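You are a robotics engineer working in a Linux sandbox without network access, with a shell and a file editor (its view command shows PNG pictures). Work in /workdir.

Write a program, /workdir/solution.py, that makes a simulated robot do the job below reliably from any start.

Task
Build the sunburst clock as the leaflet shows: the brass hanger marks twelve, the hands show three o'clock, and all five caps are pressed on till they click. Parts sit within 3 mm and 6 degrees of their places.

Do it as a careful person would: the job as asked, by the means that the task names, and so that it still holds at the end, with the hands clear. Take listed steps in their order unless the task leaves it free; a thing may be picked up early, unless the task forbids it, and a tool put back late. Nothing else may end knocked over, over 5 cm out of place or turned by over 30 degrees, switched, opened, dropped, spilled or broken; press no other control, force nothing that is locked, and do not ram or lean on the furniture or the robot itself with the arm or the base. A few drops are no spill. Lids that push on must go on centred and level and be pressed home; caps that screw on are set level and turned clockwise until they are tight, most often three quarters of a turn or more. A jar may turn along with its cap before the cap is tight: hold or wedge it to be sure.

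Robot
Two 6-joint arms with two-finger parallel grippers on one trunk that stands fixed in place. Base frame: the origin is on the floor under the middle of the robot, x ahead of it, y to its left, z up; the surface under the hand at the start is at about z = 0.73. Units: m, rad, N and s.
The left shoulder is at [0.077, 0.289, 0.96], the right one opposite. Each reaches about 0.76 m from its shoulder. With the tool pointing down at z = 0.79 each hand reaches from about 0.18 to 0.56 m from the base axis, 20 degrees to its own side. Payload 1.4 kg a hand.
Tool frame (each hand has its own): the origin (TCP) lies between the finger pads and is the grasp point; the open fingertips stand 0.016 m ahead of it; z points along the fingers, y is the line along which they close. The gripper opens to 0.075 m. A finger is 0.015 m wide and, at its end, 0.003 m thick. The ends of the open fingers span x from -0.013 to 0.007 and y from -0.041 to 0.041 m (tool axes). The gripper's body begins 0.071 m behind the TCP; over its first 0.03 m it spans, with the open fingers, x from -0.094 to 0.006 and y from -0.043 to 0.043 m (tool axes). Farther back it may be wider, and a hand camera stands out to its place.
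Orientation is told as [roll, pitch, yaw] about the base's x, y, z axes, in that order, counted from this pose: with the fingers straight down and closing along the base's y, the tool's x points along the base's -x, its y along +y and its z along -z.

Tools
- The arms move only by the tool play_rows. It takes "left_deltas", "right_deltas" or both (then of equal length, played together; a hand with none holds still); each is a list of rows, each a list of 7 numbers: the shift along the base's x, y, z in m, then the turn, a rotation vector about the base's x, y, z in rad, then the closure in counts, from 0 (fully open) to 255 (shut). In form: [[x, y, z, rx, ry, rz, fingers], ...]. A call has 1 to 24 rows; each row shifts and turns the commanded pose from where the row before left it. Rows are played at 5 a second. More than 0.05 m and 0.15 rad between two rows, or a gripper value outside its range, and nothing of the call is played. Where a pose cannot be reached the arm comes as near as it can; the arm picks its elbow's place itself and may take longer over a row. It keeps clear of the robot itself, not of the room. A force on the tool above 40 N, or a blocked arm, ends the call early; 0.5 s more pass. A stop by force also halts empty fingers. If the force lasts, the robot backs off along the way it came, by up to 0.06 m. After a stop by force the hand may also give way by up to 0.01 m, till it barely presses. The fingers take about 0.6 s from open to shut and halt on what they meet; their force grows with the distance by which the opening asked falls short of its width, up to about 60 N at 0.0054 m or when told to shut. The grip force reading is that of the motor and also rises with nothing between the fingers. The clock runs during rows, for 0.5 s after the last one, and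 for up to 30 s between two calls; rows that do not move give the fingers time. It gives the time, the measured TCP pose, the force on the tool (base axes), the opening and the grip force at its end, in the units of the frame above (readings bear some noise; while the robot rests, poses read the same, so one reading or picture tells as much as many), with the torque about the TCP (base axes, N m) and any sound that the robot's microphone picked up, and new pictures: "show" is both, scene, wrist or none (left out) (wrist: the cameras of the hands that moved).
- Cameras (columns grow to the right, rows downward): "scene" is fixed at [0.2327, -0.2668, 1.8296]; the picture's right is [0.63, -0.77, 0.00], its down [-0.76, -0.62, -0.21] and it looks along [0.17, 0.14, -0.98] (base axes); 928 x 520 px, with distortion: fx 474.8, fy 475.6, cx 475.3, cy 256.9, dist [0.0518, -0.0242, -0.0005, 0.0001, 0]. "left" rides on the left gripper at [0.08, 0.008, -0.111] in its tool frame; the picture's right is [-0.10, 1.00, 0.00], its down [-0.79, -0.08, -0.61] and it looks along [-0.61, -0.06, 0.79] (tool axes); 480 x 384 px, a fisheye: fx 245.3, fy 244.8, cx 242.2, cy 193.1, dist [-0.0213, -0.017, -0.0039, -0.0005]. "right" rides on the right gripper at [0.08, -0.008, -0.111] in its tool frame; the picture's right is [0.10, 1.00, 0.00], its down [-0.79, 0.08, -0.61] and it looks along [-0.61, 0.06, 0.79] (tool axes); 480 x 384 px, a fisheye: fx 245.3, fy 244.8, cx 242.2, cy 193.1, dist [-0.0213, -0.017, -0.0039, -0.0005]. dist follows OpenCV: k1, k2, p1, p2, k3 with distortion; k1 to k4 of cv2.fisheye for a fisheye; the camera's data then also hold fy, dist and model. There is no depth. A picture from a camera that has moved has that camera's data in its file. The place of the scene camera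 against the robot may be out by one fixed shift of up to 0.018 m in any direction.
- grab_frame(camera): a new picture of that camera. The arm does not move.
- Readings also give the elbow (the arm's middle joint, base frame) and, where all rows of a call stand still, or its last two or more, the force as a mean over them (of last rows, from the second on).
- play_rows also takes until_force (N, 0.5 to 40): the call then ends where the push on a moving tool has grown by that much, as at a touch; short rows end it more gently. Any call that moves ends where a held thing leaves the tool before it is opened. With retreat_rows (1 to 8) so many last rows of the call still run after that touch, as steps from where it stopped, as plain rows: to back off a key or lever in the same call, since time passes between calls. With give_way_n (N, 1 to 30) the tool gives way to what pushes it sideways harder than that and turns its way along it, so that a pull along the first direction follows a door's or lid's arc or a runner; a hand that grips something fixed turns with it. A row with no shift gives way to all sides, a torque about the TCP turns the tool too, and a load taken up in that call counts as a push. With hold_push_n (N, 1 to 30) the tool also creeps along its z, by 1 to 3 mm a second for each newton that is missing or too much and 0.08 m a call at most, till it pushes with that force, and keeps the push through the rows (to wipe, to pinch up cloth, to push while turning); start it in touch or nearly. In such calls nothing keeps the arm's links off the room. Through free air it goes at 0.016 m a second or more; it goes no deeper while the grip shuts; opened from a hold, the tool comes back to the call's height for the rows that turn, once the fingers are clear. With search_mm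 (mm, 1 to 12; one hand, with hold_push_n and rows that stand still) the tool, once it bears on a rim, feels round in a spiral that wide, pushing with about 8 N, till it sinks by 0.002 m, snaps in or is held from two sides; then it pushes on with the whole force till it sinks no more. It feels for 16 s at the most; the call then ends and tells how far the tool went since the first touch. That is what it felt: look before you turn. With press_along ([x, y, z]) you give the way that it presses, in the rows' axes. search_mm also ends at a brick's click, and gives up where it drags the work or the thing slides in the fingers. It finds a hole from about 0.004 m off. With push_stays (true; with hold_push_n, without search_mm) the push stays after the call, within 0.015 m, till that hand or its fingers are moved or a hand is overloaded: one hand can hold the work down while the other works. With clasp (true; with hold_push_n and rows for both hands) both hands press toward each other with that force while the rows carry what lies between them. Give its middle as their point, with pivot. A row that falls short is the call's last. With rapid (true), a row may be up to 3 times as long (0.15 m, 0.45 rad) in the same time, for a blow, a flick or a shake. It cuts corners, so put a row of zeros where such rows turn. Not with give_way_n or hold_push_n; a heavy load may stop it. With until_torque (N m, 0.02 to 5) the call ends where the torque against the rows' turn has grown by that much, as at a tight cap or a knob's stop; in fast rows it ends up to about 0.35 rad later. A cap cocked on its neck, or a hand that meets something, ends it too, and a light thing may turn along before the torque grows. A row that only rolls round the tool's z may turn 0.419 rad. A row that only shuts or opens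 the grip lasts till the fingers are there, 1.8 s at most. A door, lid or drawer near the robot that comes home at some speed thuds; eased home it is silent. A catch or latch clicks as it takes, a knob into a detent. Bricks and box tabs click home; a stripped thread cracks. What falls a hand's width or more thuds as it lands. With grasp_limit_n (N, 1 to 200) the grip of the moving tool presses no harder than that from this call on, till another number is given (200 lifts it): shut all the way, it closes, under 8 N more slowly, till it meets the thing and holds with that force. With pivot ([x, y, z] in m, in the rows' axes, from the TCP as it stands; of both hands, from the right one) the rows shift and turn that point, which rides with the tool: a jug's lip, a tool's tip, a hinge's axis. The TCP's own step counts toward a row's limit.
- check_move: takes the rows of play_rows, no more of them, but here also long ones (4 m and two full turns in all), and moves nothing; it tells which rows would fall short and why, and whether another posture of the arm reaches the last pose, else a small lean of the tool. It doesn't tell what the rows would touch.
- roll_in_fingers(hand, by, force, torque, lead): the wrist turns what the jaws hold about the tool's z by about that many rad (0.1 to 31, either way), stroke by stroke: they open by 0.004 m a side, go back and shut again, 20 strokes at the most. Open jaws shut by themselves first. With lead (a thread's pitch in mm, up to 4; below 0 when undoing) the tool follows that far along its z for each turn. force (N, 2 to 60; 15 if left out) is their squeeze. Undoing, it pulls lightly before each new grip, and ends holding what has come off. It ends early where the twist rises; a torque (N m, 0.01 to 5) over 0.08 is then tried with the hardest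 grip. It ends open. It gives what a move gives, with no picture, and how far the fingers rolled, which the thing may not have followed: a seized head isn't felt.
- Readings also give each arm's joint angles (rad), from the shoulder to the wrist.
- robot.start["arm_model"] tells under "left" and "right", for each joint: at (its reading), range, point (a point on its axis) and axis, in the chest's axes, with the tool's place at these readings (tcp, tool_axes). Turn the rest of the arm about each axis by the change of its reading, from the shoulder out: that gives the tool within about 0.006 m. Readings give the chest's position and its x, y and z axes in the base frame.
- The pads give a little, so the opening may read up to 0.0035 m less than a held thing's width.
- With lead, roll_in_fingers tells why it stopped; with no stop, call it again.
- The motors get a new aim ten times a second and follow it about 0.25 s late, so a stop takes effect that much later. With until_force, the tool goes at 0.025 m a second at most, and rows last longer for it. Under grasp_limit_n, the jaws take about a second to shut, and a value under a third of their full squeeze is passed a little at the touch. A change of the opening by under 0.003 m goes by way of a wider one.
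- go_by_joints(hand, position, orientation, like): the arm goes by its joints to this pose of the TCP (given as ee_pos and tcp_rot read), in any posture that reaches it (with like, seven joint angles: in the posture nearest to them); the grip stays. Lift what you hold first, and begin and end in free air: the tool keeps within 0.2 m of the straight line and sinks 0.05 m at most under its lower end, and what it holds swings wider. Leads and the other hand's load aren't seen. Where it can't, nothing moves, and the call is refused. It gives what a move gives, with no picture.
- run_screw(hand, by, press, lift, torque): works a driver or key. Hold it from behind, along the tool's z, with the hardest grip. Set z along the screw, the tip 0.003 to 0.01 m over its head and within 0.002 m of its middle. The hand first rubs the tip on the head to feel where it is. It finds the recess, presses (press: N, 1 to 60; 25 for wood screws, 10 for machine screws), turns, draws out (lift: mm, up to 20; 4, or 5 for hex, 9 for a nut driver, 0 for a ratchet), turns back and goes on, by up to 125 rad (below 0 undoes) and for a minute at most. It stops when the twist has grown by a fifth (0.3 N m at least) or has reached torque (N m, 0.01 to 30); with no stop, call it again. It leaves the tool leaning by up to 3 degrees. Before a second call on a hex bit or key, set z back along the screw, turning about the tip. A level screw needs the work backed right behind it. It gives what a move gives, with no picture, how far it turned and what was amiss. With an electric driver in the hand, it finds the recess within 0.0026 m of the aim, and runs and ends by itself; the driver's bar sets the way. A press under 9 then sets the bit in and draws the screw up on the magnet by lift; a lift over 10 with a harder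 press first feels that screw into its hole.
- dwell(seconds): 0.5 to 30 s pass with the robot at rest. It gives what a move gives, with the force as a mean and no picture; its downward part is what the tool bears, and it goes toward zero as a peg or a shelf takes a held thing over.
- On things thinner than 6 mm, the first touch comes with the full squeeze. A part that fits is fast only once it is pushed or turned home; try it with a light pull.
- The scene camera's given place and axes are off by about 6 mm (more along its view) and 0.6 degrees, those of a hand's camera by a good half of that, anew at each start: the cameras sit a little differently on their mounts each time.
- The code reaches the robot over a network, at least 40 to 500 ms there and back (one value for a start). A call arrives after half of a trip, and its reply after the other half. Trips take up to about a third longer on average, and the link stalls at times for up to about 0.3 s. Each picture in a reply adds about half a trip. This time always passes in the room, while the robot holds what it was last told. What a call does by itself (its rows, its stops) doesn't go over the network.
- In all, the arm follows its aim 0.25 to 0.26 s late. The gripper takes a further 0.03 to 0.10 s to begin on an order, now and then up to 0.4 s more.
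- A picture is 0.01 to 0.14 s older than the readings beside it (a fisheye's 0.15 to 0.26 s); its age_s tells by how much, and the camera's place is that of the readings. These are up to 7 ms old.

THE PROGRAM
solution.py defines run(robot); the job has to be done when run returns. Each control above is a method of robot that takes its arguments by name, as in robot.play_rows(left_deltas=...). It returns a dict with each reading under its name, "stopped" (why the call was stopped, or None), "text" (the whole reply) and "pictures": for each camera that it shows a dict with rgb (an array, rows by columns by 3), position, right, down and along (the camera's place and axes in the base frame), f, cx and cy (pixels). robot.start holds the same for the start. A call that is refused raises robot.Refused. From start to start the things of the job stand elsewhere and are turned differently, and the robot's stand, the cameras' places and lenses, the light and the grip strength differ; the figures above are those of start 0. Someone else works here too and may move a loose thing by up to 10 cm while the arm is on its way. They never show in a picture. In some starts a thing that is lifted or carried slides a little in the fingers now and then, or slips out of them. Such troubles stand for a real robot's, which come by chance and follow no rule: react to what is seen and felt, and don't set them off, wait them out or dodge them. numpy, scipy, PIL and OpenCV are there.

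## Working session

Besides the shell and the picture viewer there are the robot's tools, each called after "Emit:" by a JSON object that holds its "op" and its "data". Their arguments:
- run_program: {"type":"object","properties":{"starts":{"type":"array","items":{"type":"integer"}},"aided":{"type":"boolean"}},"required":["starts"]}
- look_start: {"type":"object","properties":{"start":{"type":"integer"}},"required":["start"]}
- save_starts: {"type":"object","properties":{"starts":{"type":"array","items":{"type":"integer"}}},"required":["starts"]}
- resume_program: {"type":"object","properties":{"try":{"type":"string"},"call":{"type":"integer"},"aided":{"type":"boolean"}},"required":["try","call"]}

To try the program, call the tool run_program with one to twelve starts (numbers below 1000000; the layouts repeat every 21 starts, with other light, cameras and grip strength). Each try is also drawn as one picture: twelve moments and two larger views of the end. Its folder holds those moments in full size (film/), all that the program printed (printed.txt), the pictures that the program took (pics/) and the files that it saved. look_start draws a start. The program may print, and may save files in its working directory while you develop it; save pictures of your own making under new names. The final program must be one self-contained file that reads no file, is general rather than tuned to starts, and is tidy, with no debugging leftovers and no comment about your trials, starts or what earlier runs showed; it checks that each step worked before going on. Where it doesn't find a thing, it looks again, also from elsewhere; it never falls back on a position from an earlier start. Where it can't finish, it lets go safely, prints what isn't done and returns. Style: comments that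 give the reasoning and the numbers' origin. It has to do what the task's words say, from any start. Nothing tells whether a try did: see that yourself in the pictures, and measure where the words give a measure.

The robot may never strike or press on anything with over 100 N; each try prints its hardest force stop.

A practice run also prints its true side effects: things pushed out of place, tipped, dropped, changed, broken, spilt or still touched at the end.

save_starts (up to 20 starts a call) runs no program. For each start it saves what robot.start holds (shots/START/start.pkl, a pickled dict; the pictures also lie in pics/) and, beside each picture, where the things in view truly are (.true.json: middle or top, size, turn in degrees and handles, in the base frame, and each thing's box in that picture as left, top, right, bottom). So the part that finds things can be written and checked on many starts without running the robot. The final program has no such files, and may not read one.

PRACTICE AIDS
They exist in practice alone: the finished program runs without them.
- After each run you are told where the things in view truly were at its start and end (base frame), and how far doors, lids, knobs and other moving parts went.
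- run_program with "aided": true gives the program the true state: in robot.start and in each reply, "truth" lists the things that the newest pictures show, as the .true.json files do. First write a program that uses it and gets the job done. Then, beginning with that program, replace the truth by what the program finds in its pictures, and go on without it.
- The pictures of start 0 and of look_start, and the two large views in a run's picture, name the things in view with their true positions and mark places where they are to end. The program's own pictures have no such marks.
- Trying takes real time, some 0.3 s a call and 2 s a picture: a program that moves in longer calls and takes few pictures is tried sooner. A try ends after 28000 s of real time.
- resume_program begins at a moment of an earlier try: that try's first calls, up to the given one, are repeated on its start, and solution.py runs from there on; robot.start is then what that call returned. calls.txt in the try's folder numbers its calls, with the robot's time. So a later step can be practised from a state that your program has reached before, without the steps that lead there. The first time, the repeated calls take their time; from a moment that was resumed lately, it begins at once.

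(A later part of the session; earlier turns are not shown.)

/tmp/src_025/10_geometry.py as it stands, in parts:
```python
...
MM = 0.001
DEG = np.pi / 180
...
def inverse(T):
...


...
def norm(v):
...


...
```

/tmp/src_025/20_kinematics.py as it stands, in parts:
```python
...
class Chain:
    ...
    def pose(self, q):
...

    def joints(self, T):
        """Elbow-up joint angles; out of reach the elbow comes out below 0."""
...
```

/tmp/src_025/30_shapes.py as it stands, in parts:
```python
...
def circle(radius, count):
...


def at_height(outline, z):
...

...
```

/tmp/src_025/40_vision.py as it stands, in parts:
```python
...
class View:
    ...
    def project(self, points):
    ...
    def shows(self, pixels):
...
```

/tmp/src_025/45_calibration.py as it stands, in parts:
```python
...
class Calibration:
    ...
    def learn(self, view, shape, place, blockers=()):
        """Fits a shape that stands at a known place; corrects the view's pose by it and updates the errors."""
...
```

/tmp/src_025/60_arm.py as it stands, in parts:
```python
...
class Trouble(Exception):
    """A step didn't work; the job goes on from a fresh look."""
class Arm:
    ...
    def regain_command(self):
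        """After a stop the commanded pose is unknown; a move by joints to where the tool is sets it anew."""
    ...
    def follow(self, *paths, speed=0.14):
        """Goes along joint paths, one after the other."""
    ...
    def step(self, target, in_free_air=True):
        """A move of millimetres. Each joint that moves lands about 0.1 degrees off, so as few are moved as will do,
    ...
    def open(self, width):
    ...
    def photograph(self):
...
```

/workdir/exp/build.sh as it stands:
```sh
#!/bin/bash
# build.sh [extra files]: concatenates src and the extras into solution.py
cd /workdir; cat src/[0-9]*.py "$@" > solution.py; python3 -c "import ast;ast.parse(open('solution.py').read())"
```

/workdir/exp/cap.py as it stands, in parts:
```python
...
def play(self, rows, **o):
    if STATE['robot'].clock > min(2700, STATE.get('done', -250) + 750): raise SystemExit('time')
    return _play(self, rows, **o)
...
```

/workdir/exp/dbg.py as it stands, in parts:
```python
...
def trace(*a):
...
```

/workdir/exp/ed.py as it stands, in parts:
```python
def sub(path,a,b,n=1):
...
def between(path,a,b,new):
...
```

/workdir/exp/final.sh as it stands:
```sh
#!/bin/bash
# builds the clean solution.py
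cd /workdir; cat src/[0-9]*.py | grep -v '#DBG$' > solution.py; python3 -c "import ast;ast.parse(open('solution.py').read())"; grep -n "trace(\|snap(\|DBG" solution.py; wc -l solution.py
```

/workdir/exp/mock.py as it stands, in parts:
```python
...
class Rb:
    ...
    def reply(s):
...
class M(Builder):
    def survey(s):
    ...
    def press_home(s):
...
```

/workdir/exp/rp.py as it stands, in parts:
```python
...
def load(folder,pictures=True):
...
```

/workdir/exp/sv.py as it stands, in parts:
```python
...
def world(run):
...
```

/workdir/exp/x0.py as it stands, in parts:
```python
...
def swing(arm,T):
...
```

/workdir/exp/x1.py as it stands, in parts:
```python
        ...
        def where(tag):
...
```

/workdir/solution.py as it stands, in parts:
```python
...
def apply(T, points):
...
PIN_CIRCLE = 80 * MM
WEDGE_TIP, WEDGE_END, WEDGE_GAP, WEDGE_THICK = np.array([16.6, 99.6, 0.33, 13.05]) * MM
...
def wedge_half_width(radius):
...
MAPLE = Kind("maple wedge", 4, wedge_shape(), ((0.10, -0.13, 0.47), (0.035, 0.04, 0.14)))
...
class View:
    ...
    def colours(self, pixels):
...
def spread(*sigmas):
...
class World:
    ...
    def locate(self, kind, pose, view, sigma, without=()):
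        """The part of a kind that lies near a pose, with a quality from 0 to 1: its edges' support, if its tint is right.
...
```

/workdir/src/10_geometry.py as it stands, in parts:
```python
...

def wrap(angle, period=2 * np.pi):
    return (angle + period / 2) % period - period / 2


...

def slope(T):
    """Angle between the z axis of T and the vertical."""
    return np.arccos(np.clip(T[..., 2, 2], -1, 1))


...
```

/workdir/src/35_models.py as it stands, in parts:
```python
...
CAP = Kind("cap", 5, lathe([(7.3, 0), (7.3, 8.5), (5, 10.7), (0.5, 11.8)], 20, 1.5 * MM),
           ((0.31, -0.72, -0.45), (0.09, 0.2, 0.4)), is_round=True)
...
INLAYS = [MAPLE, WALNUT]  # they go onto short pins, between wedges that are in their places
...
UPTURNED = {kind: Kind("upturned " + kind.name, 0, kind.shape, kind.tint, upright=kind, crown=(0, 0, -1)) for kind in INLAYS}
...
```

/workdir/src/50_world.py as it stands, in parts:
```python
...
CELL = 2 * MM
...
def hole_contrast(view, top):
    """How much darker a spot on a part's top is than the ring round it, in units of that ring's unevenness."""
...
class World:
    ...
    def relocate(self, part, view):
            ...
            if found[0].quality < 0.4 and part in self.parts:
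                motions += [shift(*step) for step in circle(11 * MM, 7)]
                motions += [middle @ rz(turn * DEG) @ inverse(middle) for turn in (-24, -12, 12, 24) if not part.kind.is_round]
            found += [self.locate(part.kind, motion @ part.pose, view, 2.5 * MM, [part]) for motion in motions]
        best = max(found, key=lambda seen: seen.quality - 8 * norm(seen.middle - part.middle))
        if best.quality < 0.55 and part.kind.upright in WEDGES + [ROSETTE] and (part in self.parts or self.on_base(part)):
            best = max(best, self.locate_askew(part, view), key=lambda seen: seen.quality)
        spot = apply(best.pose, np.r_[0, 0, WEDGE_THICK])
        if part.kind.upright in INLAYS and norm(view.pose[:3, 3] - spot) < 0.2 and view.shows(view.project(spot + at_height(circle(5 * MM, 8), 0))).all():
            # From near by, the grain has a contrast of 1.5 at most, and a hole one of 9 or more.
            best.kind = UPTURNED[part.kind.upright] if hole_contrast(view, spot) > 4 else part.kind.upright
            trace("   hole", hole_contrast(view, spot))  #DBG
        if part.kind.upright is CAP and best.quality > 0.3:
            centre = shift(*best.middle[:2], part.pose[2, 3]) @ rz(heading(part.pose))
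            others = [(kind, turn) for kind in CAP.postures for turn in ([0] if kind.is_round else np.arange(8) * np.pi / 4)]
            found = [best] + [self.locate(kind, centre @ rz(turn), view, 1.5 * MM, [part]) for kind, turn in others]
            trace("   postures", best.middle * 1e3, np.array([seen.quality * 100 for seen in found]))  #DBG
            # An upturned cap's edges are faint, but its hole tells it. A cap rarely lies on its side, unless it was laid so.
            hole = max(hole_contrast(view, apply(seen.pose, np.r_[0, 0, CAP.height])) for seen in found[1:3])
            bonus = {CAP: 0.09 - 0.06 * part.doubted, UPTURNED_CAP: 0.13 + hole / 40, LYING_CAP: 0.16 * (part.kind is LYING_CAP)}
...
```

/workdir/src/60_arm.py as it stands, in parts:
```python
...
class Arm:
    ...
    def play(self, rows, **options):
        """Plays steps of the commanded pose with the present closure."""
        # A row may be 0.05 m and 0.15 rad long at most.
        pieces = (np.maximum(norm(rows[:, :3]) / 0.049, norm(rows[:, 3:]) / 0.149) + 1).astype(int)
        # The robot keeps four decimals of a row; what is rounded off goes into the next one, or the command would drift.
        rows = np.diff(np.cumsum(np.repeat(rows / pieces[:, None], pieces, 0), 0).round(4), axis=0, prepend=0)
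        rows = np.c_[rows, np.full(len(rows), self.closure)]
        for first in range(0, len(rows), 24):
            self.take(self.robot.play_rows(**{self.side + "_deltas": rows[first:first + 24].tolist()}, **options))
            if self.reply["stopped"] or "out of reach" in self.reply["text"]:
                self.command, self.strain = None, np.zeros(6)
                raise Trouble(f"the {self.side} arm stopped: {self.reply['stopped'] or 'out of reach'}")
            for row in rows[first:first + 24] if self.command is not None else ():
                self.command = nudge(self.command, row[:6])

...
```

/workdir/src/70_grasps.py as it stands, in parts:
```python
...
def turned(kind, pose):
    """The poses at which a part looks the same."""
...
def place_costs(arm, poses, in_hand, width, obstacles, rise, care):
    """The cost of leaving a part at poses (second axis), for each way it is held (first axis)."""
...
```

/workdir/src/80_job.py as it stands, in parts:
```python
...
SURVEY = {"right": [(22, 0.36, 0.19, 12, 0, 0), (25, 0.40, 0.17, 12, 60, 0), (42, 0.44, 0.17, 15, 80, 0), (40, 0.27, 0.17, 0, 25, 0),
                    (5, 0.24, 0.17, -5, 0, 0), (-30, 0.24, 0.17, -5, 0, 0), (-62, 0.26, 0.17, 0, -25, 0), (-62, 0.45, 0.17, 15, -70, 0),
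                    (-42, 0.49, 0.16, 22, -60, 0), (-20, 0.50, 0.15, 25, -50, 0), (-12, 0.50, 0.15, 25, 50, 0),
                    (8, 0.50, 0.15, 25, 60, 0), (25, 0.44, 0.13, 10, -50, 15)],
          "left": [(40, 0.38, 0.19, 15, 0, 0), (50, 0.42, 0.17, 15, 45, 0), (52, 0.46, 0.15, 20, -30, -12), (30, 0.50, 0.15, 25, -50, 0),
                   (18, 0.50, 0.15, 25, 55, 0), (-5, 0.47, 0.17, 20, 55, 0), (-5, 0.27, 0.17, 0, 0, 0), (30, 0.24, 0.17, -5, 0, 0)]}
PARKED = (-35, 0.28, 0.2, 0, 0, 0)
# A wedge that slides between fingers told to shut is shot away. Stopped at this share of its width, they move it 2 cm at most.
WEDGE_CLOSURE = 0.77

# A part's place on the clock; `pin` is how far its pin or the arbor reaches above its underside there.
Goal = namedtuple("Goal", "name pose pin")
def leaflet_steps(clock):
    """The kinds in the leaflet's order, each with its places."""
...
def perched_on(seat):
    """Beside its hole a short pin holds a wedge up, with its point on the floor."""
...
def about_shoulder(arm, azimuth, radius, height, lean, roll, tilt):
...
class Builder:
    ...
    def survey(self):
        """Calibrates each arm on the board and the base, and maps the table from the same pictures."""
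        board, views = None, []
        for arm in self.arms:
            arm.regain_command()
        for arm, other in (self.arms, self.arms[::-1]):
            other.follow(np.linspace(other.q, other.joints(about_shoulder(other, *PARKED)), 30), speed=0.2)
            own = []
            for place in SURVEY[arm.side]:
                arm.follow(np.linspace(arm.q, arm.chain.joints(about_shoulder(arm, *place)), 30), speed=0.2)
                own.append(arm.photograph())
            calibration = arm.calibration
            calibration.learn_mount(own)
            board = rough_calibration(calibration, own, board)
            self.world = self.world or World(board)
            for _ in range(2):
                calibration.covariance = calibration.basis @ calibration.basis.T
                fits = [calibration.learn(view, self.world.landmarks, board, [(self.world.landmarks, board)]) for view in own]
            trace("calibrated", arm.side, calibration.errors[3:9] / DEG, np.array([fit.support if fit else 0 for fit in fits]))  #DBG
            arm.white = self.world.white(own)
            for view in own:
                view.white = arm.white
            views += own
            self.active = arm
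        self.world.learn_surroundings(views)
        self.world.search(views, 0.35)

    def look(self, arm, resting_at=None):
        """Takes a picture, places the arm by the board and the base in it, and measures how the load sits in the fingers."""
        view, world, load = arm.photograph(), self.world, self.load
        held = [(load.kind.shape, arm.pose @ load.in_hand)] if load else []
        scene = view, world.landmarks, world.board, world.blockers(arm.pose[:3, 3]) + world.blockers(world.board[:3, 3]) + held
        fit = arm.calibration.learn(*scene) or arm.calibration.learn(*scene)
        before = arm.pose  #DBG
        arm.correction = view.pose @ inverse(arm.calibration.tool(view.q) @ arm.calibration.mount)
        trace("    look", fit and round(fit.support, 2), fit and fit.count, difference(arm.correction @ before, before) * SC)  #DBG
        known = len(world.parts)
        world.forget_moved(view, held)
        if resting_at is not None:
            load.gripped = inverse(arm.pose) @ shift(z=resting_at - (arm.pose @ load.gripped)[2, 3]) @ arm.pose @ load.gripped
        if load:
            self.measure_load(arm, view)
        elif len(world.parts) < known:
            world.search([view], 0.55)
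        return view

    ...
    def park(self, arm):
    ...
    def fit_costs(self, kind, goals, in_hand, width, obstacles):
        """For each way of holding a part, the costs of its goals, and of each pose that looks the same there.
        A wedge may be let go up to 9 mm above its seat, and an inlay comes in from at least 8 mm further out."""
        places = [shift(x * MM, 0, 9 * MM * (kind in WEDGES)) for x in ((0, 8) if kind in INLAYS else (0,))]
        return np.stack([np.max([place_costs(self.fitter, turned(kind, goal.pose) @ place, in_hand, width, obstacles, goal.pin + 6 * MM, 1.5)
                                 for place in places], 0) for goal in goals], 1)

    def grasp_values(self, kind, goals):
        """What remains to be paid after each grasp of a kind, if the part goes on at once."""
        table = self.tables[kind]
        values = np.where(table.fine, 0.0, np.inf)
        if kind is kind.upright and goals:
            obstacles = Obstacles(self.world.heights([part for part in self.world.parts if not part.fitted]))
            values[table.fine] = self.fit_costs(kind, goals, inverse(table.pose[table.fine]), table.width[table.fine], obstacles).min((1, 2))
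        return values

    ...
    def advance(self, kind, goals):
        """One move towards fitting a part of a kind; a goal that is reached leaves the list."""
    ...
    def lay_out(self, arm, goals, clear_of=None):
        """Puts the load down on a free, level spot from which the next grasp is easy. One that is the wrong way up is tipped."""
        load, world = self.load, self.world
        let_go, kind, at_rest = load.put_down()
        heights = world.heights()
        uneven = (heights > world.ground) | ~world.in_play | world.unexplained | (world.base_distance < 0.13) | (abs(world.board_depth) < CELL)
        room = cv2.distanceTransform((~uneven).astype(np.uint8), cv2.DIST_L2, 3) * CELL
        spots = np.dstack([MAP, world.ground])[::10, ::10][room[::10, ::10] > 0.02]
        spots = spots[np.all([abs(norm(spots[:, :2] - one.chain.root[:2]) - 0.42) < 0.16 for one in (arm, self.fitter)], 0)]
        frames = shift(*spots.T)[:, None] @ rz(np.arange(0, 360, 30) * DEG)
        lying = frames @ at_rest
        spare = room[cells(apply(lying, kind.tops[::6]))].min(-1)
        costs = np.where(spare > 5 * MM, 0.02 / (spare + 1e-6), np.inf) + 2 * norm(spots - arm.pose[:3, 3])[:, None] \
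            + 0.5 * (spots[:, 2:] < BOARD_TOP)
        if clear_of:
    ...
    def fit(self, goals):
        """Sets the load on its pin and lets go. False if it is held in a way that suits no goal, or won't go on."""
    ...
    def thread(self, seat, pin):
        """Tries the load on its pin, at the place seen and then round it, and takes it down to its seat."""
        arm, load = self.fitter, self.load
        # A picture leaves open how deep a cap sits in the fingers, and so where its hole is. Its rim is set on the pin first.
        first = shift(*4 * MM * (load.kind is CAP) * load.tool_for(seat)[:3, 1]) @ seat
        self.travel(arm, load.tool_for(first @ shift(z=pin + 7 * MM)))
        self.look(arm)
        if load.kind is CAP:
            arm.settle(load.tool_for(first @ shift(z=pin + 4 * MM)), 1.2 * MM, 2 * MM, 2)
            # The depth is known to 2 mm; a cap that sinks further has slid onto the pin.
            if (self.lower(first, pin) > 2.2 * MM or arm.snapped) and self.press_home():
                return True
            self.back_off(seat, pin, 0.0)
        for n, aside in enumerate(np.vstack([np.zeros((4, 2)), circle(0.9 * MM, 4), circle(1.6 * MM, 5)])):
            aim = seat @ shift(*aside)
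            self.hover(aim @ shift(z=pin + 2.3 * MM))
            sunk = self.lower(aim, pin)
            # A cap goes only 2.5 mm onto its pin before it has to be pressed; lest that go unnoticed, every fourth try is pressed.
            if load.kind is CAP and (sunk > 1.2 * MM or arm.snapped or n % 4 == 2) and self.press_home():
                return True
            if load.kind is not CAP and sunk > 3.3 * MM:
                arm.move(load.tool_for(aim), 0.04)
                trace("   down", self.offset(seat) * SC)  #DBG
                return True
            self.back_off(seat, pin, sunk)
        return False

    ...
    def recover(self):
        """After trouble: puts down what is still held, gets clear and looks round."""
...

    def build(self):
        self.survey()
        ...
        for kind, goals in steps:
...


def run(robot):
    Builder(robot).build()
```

```bash
cd /workdir; cp -r src /tmp/src_026; PYTHONPATH=exp python3 - <<'E'
from ed import *
import re
s=open(G).read()
a=s.index('def wrap('); b=s.index('\n\n\n',a)+3
wrap=s[a:b]; s=s[:a]+s[b:]
a=s.index('def slope('); b=s.index('\n\n\n',a)+3
slope=s[a:b]; s=s[:a]+s[b:]
open(G,'w').write(s)
open('exp/dbg.py','a').write('\n\n'+wrap+slope)

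sub(J,'''                fits = [calibration.learn(view, self.world.landmarks, board, [(self.world.landmarks, board)]) for view in own]
            trace("calibrated", arm.side, calibration.errors[3:9] / DEG, np.array([fit.support if fit else 0 for fit in fits]))  #DBG
''','''                for view in own:
                    calibration.learn(view, self.world.landmarks, board, [(self.world.landmarks, board)])
            trace("calibrated", arm.side, calibration.errors[3:9] / DEG)  #DBG
''')
sub(J,'''        fit = arm.calibration.learn(*scene) or arm.calibration.learn(*scene)
''','''        fit = arm.calibration.learn(*scene)
        if not fit:
            arm.calibration.learn(*scene)  # after a fit that failed, the search is wider
''')
sub(J,'''        for arm in self.arms:
            arm.regain_command()
        for arm, other in (self.arms, self.arms[::-1]):
            other.follow(np.linspace(other.q, other.joints(about_shoulder(other, *PARKED)), 30), speed=0.2)
            own = []
            for place in SURVEY[arm.side]:
                arm.follow(np.linspace(arm.q, arm.chain.joints(about_shoulder(arm, *place)), 30), speed=0.2)
                own.append(arm.photograph())
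''','''        for arm in self.arms:
            arm.regain_command()
        for arm, other in (self.arms, self.arms[::-1]):
            self.swing(other, other.joints(about_shoulder(other, *PARKED)))
            own = []
            for place in SURVEY[arm.side]:
                self.swing(arm, arm.chain.joints(about_shoulder(arm, *place)))
                own.append(arm.photograph())
''')
sub(J,'''    def look(self, arm, resting_at=None):''','''    def swing(self, arm, q):
        """Goes to joint angles high above the table. If that is stopped, a picture from where the arm got to serves as well."""
        try:
            arm.follow(np.linspace(arm.q, q, 30), speed=0.2)
        except Trouble:
            for one in self.arms:
                one.command = None
                one.regain_command()

    def look(self, arm, resting_at=None):''')
sub(J,'''        for n, aside in enumerate(np.vstack([np.zeros((4, 2)), circle(0.9 * MM, 4), circle(1.6 * MM, 5)])):
''','''        presses = 0
        for n, aside in enumerate(np.vstack([np.zeros((4, 2)), circle(0.9 * MM, 4), circle(1.6 * MM, 5)])):
''')
sub(J,'''            if load.kind is CAP and (sunk > 1.2 * MM or arm.snapped or n % 4 == 2) and self.press_home():
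                return True
''','''            if load.kind is CAP and (sunk > 1.2 * MM or arm.snapped or n % 4 == 2):
                presses += 1
                # Pressed beside its pin, a cap tilts in the fingers; after three presses it is taken afresh.
                if self.press_home() or presses == 3:
                    return arm.snapped
''')
between(J,'    def build(self):','def run(robot):','''    def fit_next(self, kind, goals):
        """Works till one more part of a kind is in its place. False if that doesn't come about."""
        deadline = self.active.reply["clock"] + PATIENCE
        for _ in range(60):
            try:
                if self.advance(kind, goals):
                    return True
            except Trouble as trouble:
                print("Going on from a fresh look:", trouble)
                trace("TROUBLE", trouble)  #DBG
                self.recover()
            if self.active.reply["clock"] > deadline:
                break
        return False

    def build(self):
        self.survey()
        steps = leaflet_steps(self.world.clock)
        self.world.seats = [(kind, goal.pose) for kind, goals in steps for goal in goals if kind is not CAP]
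        self.world.seats += [(kind, perched_on(seat)) for kind, seat in self.world.seats if kind in INLAYS]
        # The leaflet's order holds, so the job ends at the first part that won't go on.
        for kind, goals in [step for step in steps for _ in step[1]]:
            if not self.fit_next(kind, goals):
                break
        with suppress(Trouble):
            self.park(self.active)
        for kind, goals in steps:
            for goal in goals:
                print("Not done:", kind.name, goal.name)


''')
sub(J,'''WEDGE_CLOSURE = 0.77
''','''WEDGE_CLOSURE = 0.77
PATIENCE = 900  # s that one part may take, ten times the usual
''')
sub(J,'''        return np.stack([np.max([place_costs(self.fitter, turned(kind, goal.pose) @ place, in_hand, width, obstacles, goal.pin + 6 * MM, 1.5)
                                 for place in places], 0) for goal in goals], 1)
''','''        costs = [[place_costs(self.fitter, turned(kind, goal.pose) @ place, in_hand, width, obstacles, goal.pin + 6 * MM, 1.5)
                  for place in places] for goal in goals]
        return np.max(costs, 1).swapaxes(0, 1)
''')
sub(J,'''            values[table.fine] = self.fit_costs(kind, goals, inverse(table.pose[table.fine]), table.width[table.fine], obstacles).min((1, 2))
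''','''            costs = self.fit_costs(kind, goals, inverse(table.pose[table.fine]), table.width[table.fine], obstacles)
            values[table.fine] = costs.min((1, 2))
''')
sub(J,'''        uneven = (heights > world.ground) | ~world.in_play | world.unexplained | (world.base_distance < 0.13) | (abs(world.board_depth) < CELL)
''','''        uneven = (heights > world.ground) | (abs(world.board_depth) < CELL) | (world.base_distance < 0.13)
        uneven |= ~world.in_play | world.unexplained
''')
sub(A,'''                raise Trouble(f"the {self.side} arm stopped: {self.reply['stopped'] or 'out of reach'}")
''','''                raise Trouble(f"the {self.side} arm: {self.reply['stopped'] or 'out of reach'}")
''')
sub(W,'''        if part.kind.upright in INLAYS and norm(view.pose[:3, 3] - spot) < 0.2 and view.shows(view.project(spot + at_height(circle(5 * MM, 8), 0))).all():
            # From near by, the grain has a contrast of 1.5 at most, and a hole one of 9 or more.
            best.kind = UPTURNED[part.kind.upright] if hole_contrast(view, spot) > 4 else part.kind.upright
''','''        is_in_view = view.shows(view.project(spot + at_height(circle(5 * MM, 8), 0))).all()
        if part.kind.upright in INLAYS and is_in_view and norm(view.pose[:3, 3] - spot) < 0.2:
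            # From near by, the grain has a contrast of 3.5 at most, and a hole one of 9 or more.
            best.kind = UPTURNED[part.kind.upright] if hole_contrast(view, spot) > 5.5 else part.kind.upright
''')
E
grep -n -B3 -A3 "inner, outer = (view.project\|plain = np.where(self.board_depth\|prior = spread(\[sigma\] \* 2\|if share is not None and share" src/50_world.py; cat exp/ed.py; sed -n 1,50p exp/mock.py | cut -c1-220
```

```text
120-    radius = np.linspace(25, 95, 15) * MM
121-    contrasts = []
122-    for side in (1, -1):
123:        inner, outer = (view.project(apply(pose, at_height(np.c_[radius - PIN_CIRCLE, side * (wedge_half_width(radius) + by)], WEDGE_THICK)))
124-                        for by in (-2.5 * MM, 2.5 * MM))
125-        ratio = (view.colours(inner)[:, 2].clip(0) + 8) / (view.colours(outer)[:, 2].clip(0) + 8)
126-        shown = view.shows(inner) & view.shows(outer)
--
212-            paint(self.fixed, thing, self.clock)
213-        hanger = norm(MAP - apply(self.clock, np.array([0.123, 0, 0]))[:2]) < 0.016
214-        self.in_play = table & ~leaflet & ~cloth & ~hanger & (self.board_depth > -0.3)
215:        plain = np.where(self.board_depth > 0, share["board"] * (colours[..., 1] < 1.25), share["table"] + share["base"] + share[MAPLE]) > 0.3
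216-        self.unexplained = cv2.morphologyEx((~plain & seen).astype(np.uint8), cv2.MORPH_OPEN, disc(4 * MM)) > 0
217-
218-    def on_base(self, part):
--
248-        blockers = self.blockers(pose[:3, 3], without)
249-        for sigma in (sigma, 1.5 * MM):
250-            # A cap is too small for its size in the picture to tell its height.
251:            prior = spread([sigma] * 2, (0.5 if kind.upright is CAP else 1.2) * MM, [1.5 * DEG] * 2, 1e-4 if kind.is_round else sigma / kind.radius)
252-            poses = resting_poses(kind, pose, ground)
253-            starts = [(lying, 0) for lying in poses]
254-            # On its pin a part lies lower than the map of heights allows; that is likelier than lying askew on top.
--
337-                share = self.tinted(part.kind, part.pose, view, 0.9)
338-                hidden = any(shape.hides(apply(inverse(place), eye), apply(inverse(place), part.middle[None]))[0]
339-                             for shape, place in blockers + self.blockers(part.middle, [part]))
340:                if share is not None and share < 0.15 and not hidden and self.locate(part.kind, part.pose, view, 2.5 * MM, [part]).quality < 0.4:
341-                    trace("   gone", part.kind.name, part.middle * 1e3)  #DBG
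342-                    self.forget(part)
343-
def sub(path,a,b,n=1):
    s=open(path).read(); assert s.count(a)>=1,(path,a[:60]); open(path,'w').write(s.replace(a,b,n))
def between(path,a,b,new):
    s=open(path).read(); i=s.index(a); j=s.index(b,i); open(path,'w').write(s[:i]+new+s[j:])
G,KI,SH,M,V,C,W,A,R,J=['/workdir/src/'+n+'.py' for n in '10_geometry 20_kinematics 30_shapes 35_models 40_vision 45_calibration 50_world 60_arm 70_grasps 80_job'.split()]
from dv import *
import solution as S
WW=pickle.load(open('worlds.pkl','rb')); K={k.name:k for k in KINDS+CAP.postures}
class Rb:
    Refused=KeyError
    def __init__(s,start): s.start=start; s.calls=0; s.clock=0; s.cmd={a:reading(start,a) for a in('left','right')}; s.w={'left':.075,'right':.075}; s.B=None
    def reply(s):
        r=dict(s.start,stopped=None,text='',heard='snap' if s.B and s.B.pressing else None); s.calls+=1
        for a,T in s.cmd.items():
            r[a+'_ee_pos']=T[:3,3]; r[a+'_tcp_rot']=Rotation.from_matrix((T@inverse(DOWN))[:3,:3]).as_euler('xyz'); r[a+'_width']=s.w[a]
        return r
    def go_by_joints(s,**k): return s.reply()
    def play_rows(s,**k):
        for a in s.cmd:
            for row in k.get(a+'_deltas',[]):
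                s.cmd[a]=nudge(s.cmd[a],np.array(row[:6])); s.clock+=.2; s.shut=k.get("grasp_limit_n") and row[6] or (row[6] if row[6]==getattr(s,"shut",0) else 0); s.w[a]=s.hold if s.shut else .075*(1-row[6]/255)
                arm=[x for x in s.B.arms if x.side==a][0]
                if arm.chain.margin(arm.chain.joints(s.cmd[a]))<-.15: print('  !! command out of range',arm.chain.joints(s.cmd[a]))
        s.clock+=.9; return s.reply()
Arm.STICTION=Arm.BACKLASH=np.zeros(6); Arm.STIFFNESS=Arm.STIFFNESS*1e6
class M(Builder):
    def survey(s):
        board,clock,fixed,inp,parts,cals=WW[s.n]; W=s.world=World(board); W.clock,W.fixed,W.in_play=clock,fixed.copy(),inp; W.parts=[Part(K[n],T.copy()) for n,T in parts if T[0,3]<.75 or n!='cap']
        caps=[p for p in W.parts if p.kind is CAP]; caps[0].kind=UPTURNED_CAP
        for k in INLAYS*('-u' in sys.argv): [p for p in W.parts if p.kind is k][1].kind=UPTURNED[k]
        while W.missing(CAP): W.parts.append(Part(CAP,shift(.3,.2,TABLE)))
        for a in s.arms: a.calibration=cals[a.side]; a.regain_command()
        s.active=s.arms[1]
    pressing=False
    def press_home(s):
        s.pressing=True; r=Builder.press_home(s); s.pressing=False; return r
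    def drop_in(s,*a): s.robot.hold=0; return Builder.drop_in(s,*a)
    def touches_dial(s): Builder.touches_dial(s); return s.chance.random()<.7
    def look(s,arm,resting_at=None): s.robot.clock+=2
    def confirm(s,arm,part): s.robot.clock+=2; return True
    def pick(s,plan): s.robot.hold=plan.width; return Builder.pick(s,plan)
    def push_along(s,*a): s.robot.hold=0; r=Builder.push_along(s,*a); p=a[1]; p.pose=resting_poses(p.kind,p.pose,s.world.heights([p]))[0]; return r
World.relocate=lambda s,part,view: part
def tr(*a):
    if a[0]=='PICK': tr.up=a[1].startswith('upturned') and 'cap' not in a[1]
    if a[0] in('PICK','LAY') and tr.up: print(*[round(float(x),2) if isinstance(x,(float,np.floating)) else x for x in a])
    if a[0] in ('SHOVE','TROUBLE') or (a[0] in('PICK','LAY','FIT') and LOUD): print(*[round(float(x),2) if isinstance(x,(float,np.floating)) else x for x in a])
    if a[0] in('PICK','LAY','FIT','SHOVE'): SEQ.append(a[0][0]+('' if a[0]!='PICK' else a[3][0]+'%.0f'%a[5]))
S.trace=tr; LOUD='-v' in sys.argv; np.set_printoptions(precision=0)
for n in [int(a) for a in sys.argv[1:] if a[0]!='-']:
    SEQ=[]; t=time.process_time(); r=Rb(rp.load(f'/workdir/runs/007_start{n}')[0][2]); B=M(r); B.n=n; B.robot=r; r.B=B; B.build(); print(n,'calls',r.calls,'clock %d cpu %d'%(r.clock,time.process_time()-t),''.join(SEQ).re
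```

```bash
cd /workdir; PYTHONPATH=exp python3 - <<'E'
from ed import *
sub(W,'''        inner, outer = (view.project(apply(pose, at_height(np.c_[radius - PIN_CIRCLE, side * (wedge_half_width(radius) + by)], WEDGE_THICK)))
                        for by in (-2.5 * MM, 2.5 * MM))
''','''        lines = (np.c_[radius - PIN_CIRCLE, side * (wedge_half_width(radius) + by)] for by in (-2.5 * MM, 2.5 * MM))
        inner, outer = (view.project(apply(pose, at_height(line, WEDGE_THICK))) for line in lines)
''')
sub(W,'''        plain = np.where(self.board_depth > 0, share["board"] * (colours[..., 1] < 1.25), share["table"] + share["base"] + share[MAPLE]) > 0.3
''','''        wooden = share["table"] + share["base"] + share[MAPLE]
        plain = np.where(self.board_depth > 0, share["board"] * (colours[..., 1] < 1.25), wooden) > 0.3
''')
sub(W,'''            prior = spread([sigma] * 2, (0.5 if kind.upright is CAP else 1.2) * MM, [1.5 * DEG] * 2, 1e-4 if kind.is_round else sigma / kind.radius)
''','''            prior = spread([sigma] * 2, (0.5 if kind.upright is CAP else 1.2) * MM,
                           [1.5 * DEG] * 2, 1e-4 if kind.is_round else sigma / kind.radius)
''')
sub(W,'''                if share is not None and share < 0.15 and not hidden and self.locate(part.kind, part.pose, view, 2.5 * MM, [part]).quality < 0.4:
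''','''                looks_bare = share is not None and share < 0.15 and not hidden
                if looks_bare and self.locate(part.kind, part.pose, view, 2.5 * MM, [part]).quality < 0.4:
''')
sub('exp/mock.py',"r=dict(s.start,stopped=None,","r=dict(s.start,clock=s.clock,stopped=None,")
E
exp/build.sh exp/dbg.py; cd exp; export OMP_NUM_THREADS=1; (python3 mock.py -u 2 10 2>&1 | tail -8 | cut -c1-200) & (python3 mock.py 4 18 2>&1 | tail -8 | cut -c1-200); wait; cd ..; exp/final.sh; head -12 solution.py; grep -n "wrap(\|slope(" solution.py
```

```text
SHOVE padauk wedge [ 680. -483.  736.] right risk 7.08 gain 5.61 [-20.  23.   0.] 11.0 lean 45.0 1.82
SHOVE walnut wedge [666. -23. 736.] right risk inf gain 3.96 [-20.  51.   0.] 11.0 lean 40.0 1.5
SHOVE walnut wedge [647.  28. 740.] right risk inf gain 11.46 [14.  7. 53.] 11.0 lean 55.0 2.36
SHOVE rosette [ 649. -143.  734.] right risk inf gain 12.15 [  0. -90.   0.] 11.0 lean 30.0 0.88
4 calls 613 clock 1559 cpu 15  r2F r1F l6L r2FS r5L r1F r1F r3F r3F r5L r1F r1F r1F r4F r5L r1FSS l6L r3F l5L l4L r1F r4L r1F l5L r2F l5L r2FS r5L r1F r2F r4F l5L r2F
18 calls 527 clock 1298 cpu 9  r1F r1F r2F l6L r2F r1F r1F r1F r5L r1F r1F r4F r1F r1F r4F r5L r1F r1F r1F r3F r4L r4L r1F r2F r1F r3F r5L r1F
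SHOVE padauk wedge [654.  72. 740.] right risk 7.25 gain 4.96 [-4. 20.  0.] 11.0 lean 50.0 1.94
PICK upturned maple wedge [ 350. -646.  746.] right cost 5.13 risk 1.13  fine lean 45.0 turn 0.0 z 1.5 w 49.0 63.0
LAY maple wedge [ 420. -580.  739.] cost 2.18 onward 1.28 spare 53.48
PICK upturned walnut wedge [395. 196. 737.] left cost 8.86 risk 0.16   lean 0.0 turn 0.0 z 1.5 w 46.0 60.0
LAY upturned walnut wedge [440.   0. 739.] cost 2.43 onward 1.29 spare 49.29
PICK upturned walnut wedge [440.   0. 746.] right cost 5.81 risk 1.11  fine lean 45.0 turn 0.0 z 1.5 w 49.0 63.0
LAY walnut wedge [420. -40. 739.] cost 2.23 onward 1.52 spare 60.87
10 calls 603 clock 1519 cpu 14  r1F r1F r1FSS l7L r1F r2F r5L r1F r5L r1F r5L r1F r1F r1F r2F l9L r6L r2F r4L r4L r4L r1F r4L r1F l5L r1F r8L r4L r1F r2F r3F r7L r1F r10L r4L r1F
2146 solution.py
from collections import namedtuple
from contextlib import suppress
from itertools import product

import cv2
import numpy as np
from scipy.optimize import least_squares
from scipy.spatial import ConvexHull
from scipy.spatial.transform import Rotation

MM = 0.001
DEG = np.pi / 180
```

```bash
cd /workdir; python3 - <<'E'
p='src/10_geometry.py'
s=open(p).read()
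doc='''"""Builds the sunburst clock in the leaflet's order: padauk, maple and walnut wedges, four caps, rosette, hands, last cap.

The arms' readings are millimetres and degrees off, while a hole is only about half a millimetre wider than its pin.
So every move is guided by the hand cameras: models of the board, the base and the parts are fitted to the edges in the
pictures, and the same fits calibrate the arms. Each part is looked at before it is gripped, measured in the fingers,
and seen, felt or heard to be in its place. After any trouble the job goes on from a fresh look.
"""

'''
open(p,'w').write(doc+s)
E
sed -i "s/min(2700, STATE.get('done', -250) + 750)/2750/" exp/cap.py; cat exp/cap.py; exp/build.sh exp/dbg.py exp/cap.py exp/rec.py; head -12 solution.py; df -h /workdir | tail -1; pgrep -fa python | head
```

```text
# ---- development only: ends a try that takes too long
_play, _trace = Arm.play, trace
def trace(*a):
    if a[0] == 'DONE': STATE['done'] = STATE['robot'].clock
    _trace(*a)
def play(self, rows, **o):
    if STATE['robot'].clock > 2750: raise SystemExit('time')
    return _play(self, rows, **o)
Arm.play = play
"""Builds the sunburst clock in the leaflet's order: padauk, maple and walnut wedges, four caps, rosette, hands, last cap.

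The arms' readings are millimetres and degrees off, while a hole is only about half a millimetre wider than its pin.
So every move is guided by the hand cameras: models of the board, the base and the parts are fitted to the edges in the
pictures, and the same fits calibrate the arms. Each part is looked at before it is gripped, measured in the fingers,
and seen, felt or heard to be in its place. After any trouble the job goes on from a fresh look.
"""

from collections import namedtuple
from contextlib import suppress
from itertools import product

/dev/vda        252G  8.1G   74G  10% /
```

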